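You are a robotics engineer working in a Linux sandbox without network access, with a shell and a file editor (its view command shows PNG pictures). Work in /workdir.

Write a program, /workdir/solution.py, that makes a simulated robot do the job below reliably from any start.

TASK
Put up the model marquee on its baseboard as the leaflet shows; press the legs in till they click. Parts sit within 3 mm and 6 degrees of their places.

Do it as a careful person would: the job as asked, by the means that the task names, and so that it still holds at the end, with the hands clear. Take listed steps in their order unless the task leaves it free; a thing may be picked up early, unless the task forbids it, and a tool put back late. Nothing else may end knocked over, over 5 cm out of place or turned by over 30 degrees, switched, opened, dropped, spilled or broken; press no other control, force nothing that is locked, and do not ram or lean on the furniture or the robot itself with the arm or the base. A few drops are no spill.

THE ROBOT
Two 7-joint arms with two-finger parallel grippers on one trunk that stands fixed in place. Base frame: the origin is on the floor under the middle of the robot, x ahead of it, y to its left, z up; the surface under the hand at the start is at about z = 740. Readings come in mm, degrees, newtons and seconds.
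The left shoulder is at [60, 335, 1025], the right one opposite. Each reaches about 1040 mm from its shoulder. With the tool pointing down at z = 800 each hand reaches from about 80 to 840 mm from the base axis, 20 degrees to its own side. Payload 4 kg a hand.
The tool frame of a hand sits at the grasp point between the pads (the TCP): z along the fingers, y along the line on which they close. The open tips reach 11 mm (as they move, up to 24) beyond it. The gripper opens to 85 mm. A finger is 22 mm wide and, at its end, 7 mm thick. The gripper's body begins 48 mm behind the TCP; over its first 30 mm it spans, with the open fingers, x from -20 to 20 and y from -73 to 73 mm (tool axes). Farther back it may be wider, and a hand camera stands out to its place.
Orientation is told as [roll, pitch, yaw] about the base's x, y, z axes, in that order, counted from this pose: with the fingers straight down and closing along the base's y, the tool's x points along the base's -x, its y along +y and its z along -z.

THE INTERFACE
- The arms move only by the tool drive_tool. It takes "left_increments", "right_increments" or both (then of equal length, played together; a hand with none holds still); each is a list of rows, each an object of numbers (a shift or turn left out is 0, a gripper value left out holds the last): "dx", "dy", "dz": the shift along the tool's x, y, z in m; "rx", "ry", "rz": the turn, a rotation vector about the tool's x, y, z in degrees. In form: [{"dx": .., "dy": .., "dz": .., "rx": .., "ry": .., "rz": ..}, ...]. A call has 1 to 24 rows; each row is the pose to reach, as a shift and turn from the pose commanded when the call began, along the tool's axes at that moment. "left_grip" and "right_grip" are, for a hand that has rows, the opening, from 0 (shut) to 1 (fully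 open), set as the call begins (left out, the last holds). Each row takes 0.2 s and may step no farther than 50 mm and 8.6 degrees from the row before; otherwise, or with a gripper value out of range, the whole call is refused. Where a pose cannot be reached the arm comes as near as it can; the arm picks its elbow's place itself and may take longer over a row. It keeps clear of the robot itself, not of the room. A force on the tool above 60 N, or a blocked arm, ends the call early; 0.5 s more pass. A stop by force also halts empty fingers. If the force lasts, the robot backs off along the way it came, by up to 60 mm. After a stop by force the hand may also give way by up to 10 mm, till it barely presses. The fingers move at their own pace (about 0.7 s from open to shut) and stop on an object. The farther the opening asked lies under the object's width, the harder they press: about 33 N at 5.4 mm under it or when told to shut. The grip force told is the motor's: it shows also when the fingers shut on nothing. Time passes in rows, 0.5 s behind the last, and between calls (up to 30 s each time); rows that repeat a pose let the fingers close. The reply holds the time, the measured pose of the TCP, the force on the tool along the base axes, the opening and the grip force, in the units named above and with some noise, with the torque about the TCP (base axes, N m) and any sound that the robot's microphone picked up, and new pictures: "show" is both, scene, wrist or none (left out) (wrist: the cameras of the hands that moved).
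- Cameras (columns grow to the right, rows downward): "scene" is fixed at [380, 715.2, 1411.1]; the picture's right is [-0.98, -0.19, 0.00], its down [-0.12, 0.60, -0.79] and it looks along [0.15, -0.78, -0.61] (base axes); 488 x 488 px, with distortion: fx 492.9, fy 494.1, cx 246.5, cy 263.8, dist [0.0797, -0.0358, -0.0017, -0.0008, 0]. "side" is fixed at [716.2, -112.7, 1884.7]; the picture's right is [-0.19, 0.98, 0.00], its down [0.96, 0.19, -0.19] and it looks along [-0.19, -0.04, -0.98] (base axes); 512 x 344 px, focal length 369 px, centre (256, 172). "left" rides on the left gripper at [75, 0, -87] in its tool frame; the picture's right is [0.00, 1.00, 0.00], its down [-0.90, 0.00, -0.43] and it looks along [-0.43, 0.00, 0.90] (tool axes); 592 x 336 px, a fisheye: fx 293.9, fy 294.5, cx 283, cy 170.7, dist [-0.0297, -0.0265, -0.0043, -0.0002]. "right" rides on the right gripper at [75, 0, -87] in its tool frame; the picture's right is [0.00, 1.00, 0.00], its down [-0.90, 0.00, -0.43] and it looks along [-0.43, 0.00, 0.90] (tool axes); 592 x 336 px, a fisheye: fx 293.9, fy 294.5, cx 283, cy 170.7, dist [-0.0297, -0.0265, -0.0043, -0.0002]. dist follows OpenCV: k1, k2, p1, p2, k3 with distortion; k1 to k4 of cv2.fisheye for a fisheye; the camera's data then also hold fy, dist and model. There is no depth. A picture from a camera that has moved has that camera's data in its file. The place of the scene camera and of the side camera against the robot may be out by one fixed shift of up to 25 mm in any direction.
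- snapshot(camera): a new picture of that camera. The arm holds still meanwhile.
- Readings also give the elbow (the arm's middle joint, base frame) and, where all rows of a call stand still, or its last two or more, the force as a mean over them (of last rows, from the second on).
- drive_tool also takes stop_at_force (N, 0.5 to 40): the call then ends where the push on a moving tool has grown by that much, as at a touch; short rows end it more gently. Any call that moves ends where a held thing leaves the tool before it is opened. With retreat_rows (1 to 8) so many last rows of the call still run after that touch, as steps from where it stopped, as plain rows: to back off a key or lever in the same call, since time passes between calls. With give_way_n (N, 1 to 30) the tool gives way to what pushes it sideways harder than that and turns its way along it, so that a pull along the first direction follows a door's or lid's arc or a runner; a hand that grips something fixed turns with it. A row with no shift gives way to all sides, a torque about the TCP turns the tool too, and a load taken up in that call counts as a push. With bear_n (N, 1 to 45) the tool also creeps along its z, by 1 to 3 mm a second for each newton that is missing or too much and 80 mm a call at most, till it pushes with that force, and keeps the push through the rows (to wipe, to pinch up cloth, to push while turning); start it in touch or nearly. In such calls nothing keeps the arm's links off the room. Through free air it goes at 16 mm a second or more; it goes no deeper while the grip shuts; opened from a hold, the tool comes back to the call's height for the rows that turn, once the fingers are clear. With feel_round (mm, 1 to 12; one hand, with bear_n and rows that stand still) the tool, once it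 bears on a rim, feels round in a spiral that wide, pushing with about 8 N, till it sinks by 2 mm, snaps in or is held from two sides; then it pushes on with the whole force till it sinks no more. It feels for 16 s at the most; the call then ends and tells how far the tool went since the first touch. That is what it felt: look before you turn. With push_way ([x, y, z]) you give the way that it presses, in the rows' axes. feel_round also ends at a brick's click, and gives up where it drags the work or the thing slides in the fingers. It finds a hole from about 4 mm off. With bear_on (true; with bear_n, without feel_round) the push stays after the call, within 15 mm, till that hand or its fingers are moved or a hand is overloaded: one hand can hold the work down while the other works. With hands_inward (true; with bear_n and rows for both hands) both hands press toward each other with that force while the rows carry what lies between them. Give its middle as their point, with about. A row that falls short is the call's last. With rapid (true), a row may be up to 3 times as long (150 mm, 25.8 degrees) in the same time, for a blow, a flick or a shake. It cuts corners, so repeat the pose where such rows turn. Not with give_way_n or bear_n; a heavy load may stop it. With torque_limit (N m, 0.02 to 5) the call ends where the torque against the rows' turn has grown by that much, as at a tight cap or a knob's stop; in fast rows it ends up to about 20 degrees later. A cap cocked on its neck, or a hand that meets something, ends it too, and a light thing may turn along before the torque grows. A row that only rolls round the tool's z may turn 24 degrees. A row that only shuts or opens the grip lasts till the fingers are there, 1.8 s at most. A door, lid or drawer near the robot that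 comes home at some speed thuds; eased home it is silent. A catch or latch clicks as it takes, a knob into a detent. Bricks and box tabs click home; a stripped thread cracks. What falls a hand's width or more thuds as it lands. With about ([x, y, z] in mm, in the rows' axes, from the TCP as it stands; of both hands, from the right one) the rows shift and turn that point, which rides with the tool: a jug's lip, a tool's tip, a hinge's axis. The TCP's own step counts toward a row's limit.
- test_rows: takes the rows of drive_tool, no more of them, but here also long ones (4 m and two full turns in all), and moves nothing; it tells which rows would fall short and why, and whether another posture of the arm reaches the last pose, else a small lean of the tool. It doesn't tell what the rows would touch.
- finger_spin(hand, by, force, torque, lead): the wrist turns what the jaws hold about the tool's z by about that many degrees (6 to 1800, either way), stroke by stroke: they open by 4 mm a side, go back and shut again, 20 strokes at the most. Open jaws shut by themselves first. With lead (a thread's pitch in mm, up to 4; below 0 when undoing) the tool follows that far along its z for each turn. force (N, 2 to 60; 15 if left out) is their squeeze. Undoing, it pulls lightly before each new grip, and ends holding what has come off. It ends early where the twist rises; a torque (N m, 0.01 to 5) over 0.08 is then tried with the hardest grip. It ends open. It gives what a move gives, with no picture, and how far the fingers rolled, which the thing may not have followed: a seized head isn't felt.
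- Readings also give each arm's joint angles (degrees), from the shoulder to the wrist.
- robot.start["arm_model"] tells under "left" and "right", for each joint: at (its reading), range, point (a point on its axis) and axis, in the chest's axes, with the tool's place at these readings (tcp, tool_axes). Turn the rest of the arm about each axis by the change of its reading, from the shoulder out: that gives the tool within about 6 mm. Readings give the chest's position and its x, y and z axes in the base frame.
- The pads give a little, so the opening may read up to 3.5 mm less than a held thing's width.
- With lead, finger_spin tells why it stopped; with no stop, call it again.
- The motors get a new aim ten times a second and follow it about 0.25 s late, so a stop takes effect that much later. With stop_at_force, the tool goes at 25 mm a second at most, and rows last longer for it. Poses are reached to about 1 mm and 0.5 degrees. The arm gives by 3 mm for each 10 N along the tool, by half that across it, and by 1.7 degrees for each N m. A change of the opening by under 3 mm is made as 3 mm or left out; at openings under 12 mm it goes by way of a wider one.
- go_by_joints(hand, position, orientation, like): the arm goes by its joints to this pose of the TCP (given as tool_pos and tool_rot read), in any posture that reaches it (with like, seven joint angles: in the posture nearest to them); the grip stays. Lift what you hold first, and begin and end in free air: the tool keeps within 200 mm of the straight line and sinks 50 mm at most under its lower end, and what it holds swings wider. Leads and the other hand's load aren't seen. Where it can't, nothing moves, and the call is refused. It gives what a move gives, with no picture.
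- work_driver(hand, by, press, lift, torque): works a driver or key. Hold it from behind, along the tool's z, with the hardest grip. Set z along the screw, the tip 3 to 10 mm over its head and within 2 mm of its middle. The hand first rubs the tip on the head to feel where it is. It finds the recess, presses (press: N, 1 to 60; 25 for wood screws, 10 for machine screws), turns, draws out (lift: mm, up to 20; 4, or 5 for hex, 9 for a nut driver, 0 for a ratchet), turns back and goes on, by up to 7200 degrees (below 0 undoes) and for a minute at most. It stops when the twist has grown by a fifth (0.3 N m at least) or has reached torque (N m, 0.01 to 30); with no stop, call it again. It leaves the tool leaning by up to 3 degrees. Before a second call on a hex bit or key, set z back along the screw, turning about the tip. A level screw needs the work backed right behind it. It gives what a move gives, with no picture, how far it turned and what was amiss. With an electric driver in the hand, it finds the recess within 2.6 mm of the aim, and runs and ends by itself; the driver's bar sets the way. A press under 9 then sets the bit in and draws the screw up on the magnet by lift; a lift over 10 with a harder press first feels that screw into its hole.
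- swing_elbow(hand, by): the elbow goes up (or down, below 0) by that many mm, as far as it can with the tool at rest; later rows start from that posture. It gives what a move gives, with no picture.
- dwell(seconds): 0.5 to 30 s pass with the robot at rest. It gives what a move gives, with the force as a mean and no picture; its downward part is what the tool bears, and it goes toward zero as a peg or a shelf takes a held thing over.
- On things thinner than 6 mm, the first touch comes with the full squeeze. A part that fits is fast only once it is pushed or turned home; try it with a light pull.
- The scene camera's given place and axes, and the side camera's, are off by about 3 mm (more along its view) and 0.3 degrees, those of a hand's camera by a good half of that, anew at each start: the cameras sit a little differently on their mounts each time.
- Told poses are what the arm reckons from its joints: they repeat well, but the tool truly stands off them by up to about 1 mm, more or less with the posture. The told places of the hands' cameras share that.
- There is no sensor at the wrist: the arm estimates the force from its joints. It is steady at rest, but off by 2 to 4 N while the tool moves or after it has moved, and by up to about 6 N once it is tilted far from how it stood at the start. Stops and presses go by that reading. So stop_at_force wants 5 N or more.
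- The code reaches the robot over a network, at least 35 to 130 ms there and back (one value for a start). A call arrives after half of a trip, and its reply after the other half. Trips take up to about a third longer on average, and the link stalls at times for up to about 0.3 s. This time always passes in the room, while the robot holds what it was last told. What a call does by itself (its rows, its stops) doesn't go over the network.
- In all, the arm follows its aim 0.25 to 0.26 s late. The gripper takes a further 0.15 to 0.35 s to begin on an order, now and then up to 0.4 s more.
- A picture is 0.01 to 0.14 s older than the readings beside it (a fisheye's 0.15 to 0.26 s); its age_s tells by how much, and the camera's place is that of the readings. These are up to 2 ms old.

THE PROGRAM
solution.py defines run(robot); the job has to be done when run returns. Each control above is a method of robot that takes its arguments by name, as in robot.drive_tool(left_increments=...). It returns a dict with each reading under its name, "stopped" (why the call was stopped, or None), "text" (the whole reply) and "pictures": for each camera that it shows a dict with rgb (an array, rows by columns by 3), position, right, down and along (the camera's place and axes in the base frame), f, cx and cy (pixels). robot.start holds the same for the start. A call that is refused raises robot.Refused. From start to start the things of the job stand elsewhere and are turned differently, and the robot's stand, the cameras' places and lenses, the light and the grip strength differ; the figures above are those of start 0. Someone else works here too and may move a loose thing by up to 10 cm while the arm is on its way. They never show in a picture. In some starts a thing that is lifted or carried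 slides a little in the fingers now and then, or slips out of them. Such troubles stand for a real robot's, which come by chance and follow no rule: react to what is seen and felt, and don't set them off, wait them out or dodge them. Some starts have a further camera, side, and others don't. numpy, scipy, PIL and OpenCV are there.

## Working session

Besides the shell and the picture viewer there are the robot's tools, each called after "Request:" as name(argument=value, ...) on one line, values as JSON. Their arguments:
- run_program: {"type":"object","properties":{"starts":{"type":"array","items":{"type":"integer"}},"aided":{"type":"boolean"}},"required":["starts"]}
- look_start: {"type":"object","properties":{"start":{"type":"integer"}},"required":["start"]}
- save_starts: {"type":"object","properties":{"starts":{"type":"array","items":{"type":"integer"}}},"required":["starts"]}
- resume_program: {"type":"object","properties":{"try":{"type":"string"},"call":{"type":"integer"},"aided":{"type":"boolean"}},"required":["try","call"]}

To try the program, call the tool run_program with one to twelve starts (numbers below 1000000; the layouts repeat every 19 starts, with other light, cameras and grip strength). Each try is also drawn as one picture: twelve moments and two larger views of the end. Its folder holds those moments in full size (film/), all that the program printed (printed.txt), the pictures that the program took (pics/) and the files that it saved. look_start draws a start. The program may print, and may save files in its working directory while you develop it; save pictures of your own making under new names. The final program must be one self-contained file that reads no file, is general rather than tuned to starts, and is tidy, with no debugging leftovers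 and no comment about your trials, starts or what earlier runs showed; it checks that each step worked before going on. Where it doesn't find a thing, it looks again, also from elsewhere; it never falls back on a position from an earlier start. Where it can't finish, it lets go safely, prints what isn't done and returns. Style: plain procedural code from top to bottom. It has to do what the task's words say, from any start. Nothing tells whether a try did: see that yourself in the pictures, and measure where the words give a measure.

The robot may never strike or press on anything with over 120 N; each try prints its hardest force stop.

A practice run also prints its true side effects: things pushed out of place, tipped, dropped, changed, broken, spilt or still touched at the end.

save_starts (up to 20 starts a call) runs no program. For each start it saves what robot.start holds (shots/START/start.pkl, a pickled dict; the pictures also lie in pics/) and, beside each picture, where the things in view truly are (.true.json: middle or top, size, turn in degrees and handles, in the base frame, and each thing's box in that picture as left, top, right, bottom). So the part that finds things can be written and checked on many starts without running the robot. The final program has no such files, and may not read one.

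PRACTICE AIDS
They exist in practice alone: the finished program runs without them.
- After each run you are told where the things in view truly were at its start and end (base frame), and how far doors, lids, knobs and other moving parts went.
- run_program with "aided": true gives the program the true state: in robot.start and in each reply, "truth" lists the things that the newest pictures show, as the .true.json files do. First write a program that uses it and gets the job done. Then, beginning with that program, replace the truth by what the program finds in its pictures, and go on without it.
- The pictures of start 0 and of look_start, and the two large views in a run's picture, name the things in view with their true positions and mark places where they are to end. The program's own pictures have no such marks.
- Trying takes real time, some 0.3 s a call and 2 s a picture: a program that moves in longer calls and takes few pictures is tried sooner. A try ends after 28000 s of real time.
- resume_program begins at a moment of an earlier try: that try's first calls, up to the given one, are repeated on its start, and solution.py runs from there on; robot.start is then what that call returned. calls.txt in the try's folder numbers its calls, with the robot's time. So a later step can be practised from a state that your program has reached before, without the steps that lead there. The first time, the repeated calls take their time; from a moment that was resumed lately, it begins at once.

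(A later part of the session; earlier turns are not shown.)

View /workdir/tmp/x.png

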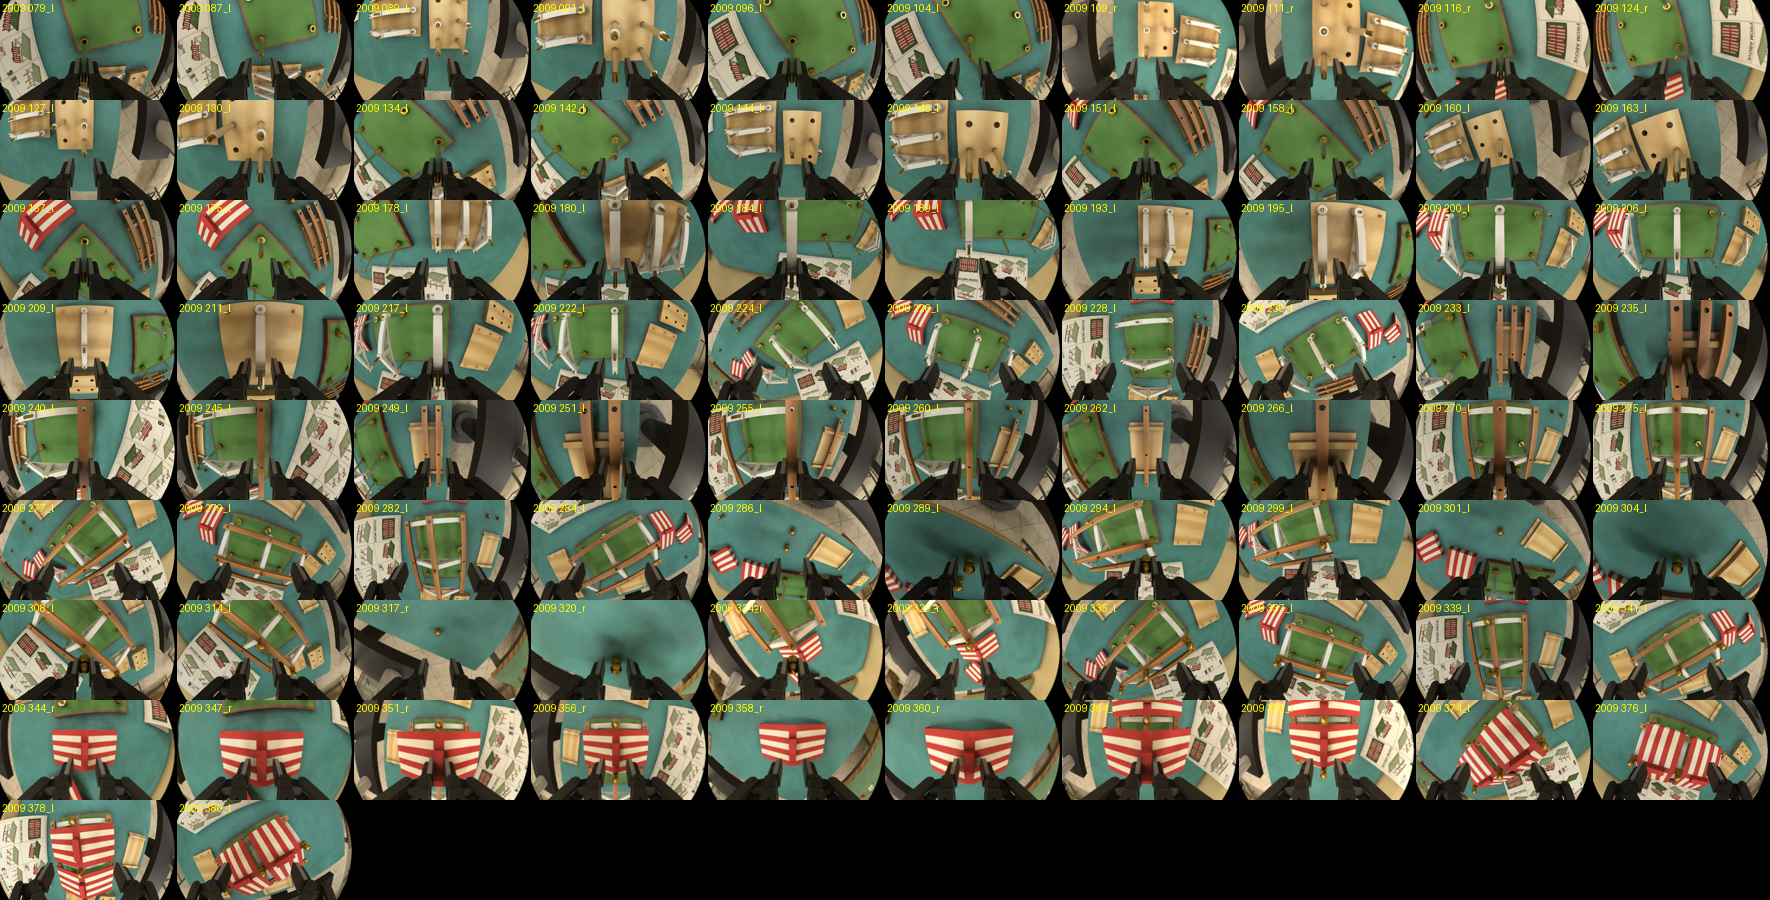

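View /workdir/tmp/y.png

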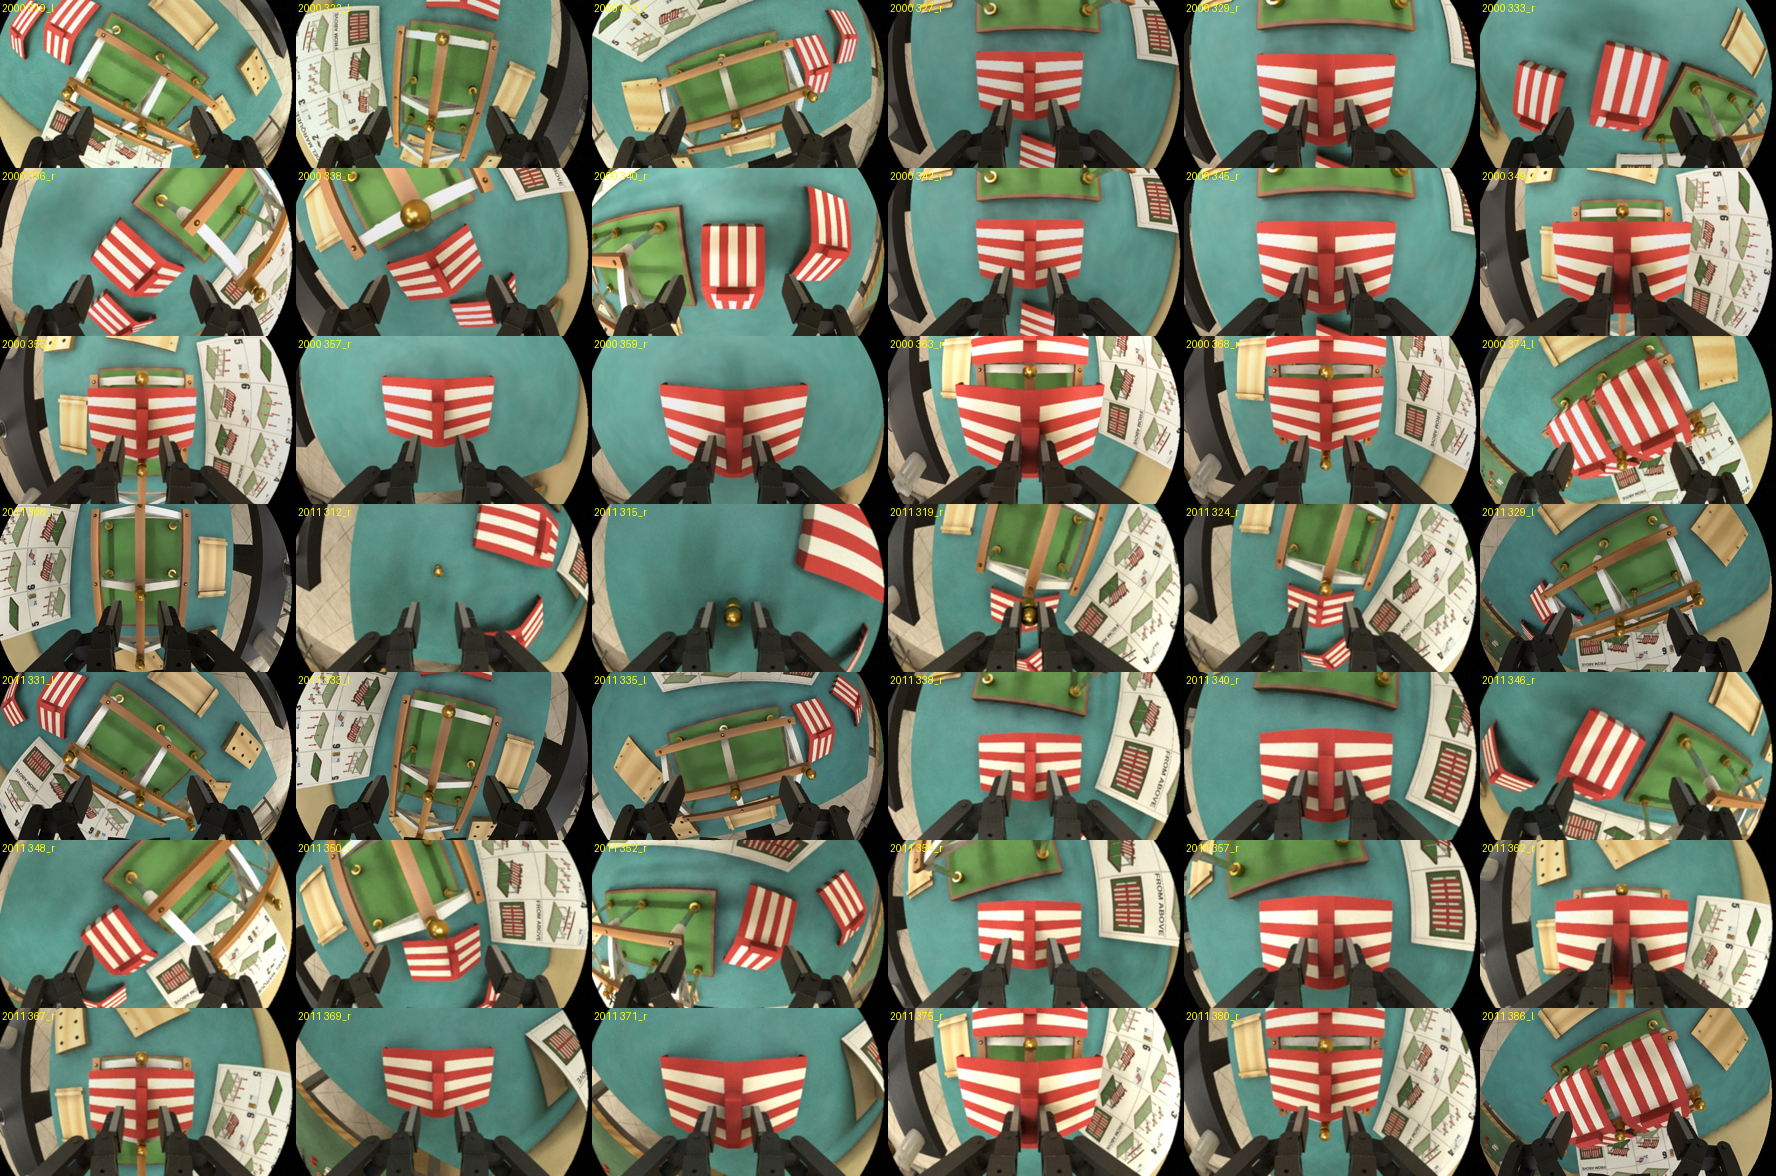

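```bash
cd /workdir && md5sum solution.py tmp/final2.py && head -22 solution.py
```

```text
f85d4b0af6b035e1fe8db26d8e7d5c3f  solution.py
f85d4b0af6b035e1fe8db26d8e7d5c3f  tmp/final2.py
"""Puts up the model marquee: legs, trusses, rails, finials and roof bays, in the leaflet's order.

Lengths are in mm and angles in degrees. A pose is a 4 x 4 matrix in the base frame.
"""
import collections
import contextlib
import dataclasses
import functools
import itertools

import cv2
import numpy as np
from scipy.ndimage import gaussian_filter, map_coordinates
from scipy.spatial import ConvexHull, KDTree
from scipy.spatial.transform import Rotation

HANDS = ("left", "right")
SIDE = {"left": 1, "right": -1}
OTHER = {"left": "right", "right": "left"}
UP = np.array([0.0, 0.0, 1.0])
FINGERS_DOWN = np.diag([-1.0, 1.0, -1.0, 1.0])
TABLE_Z = 740.0
```

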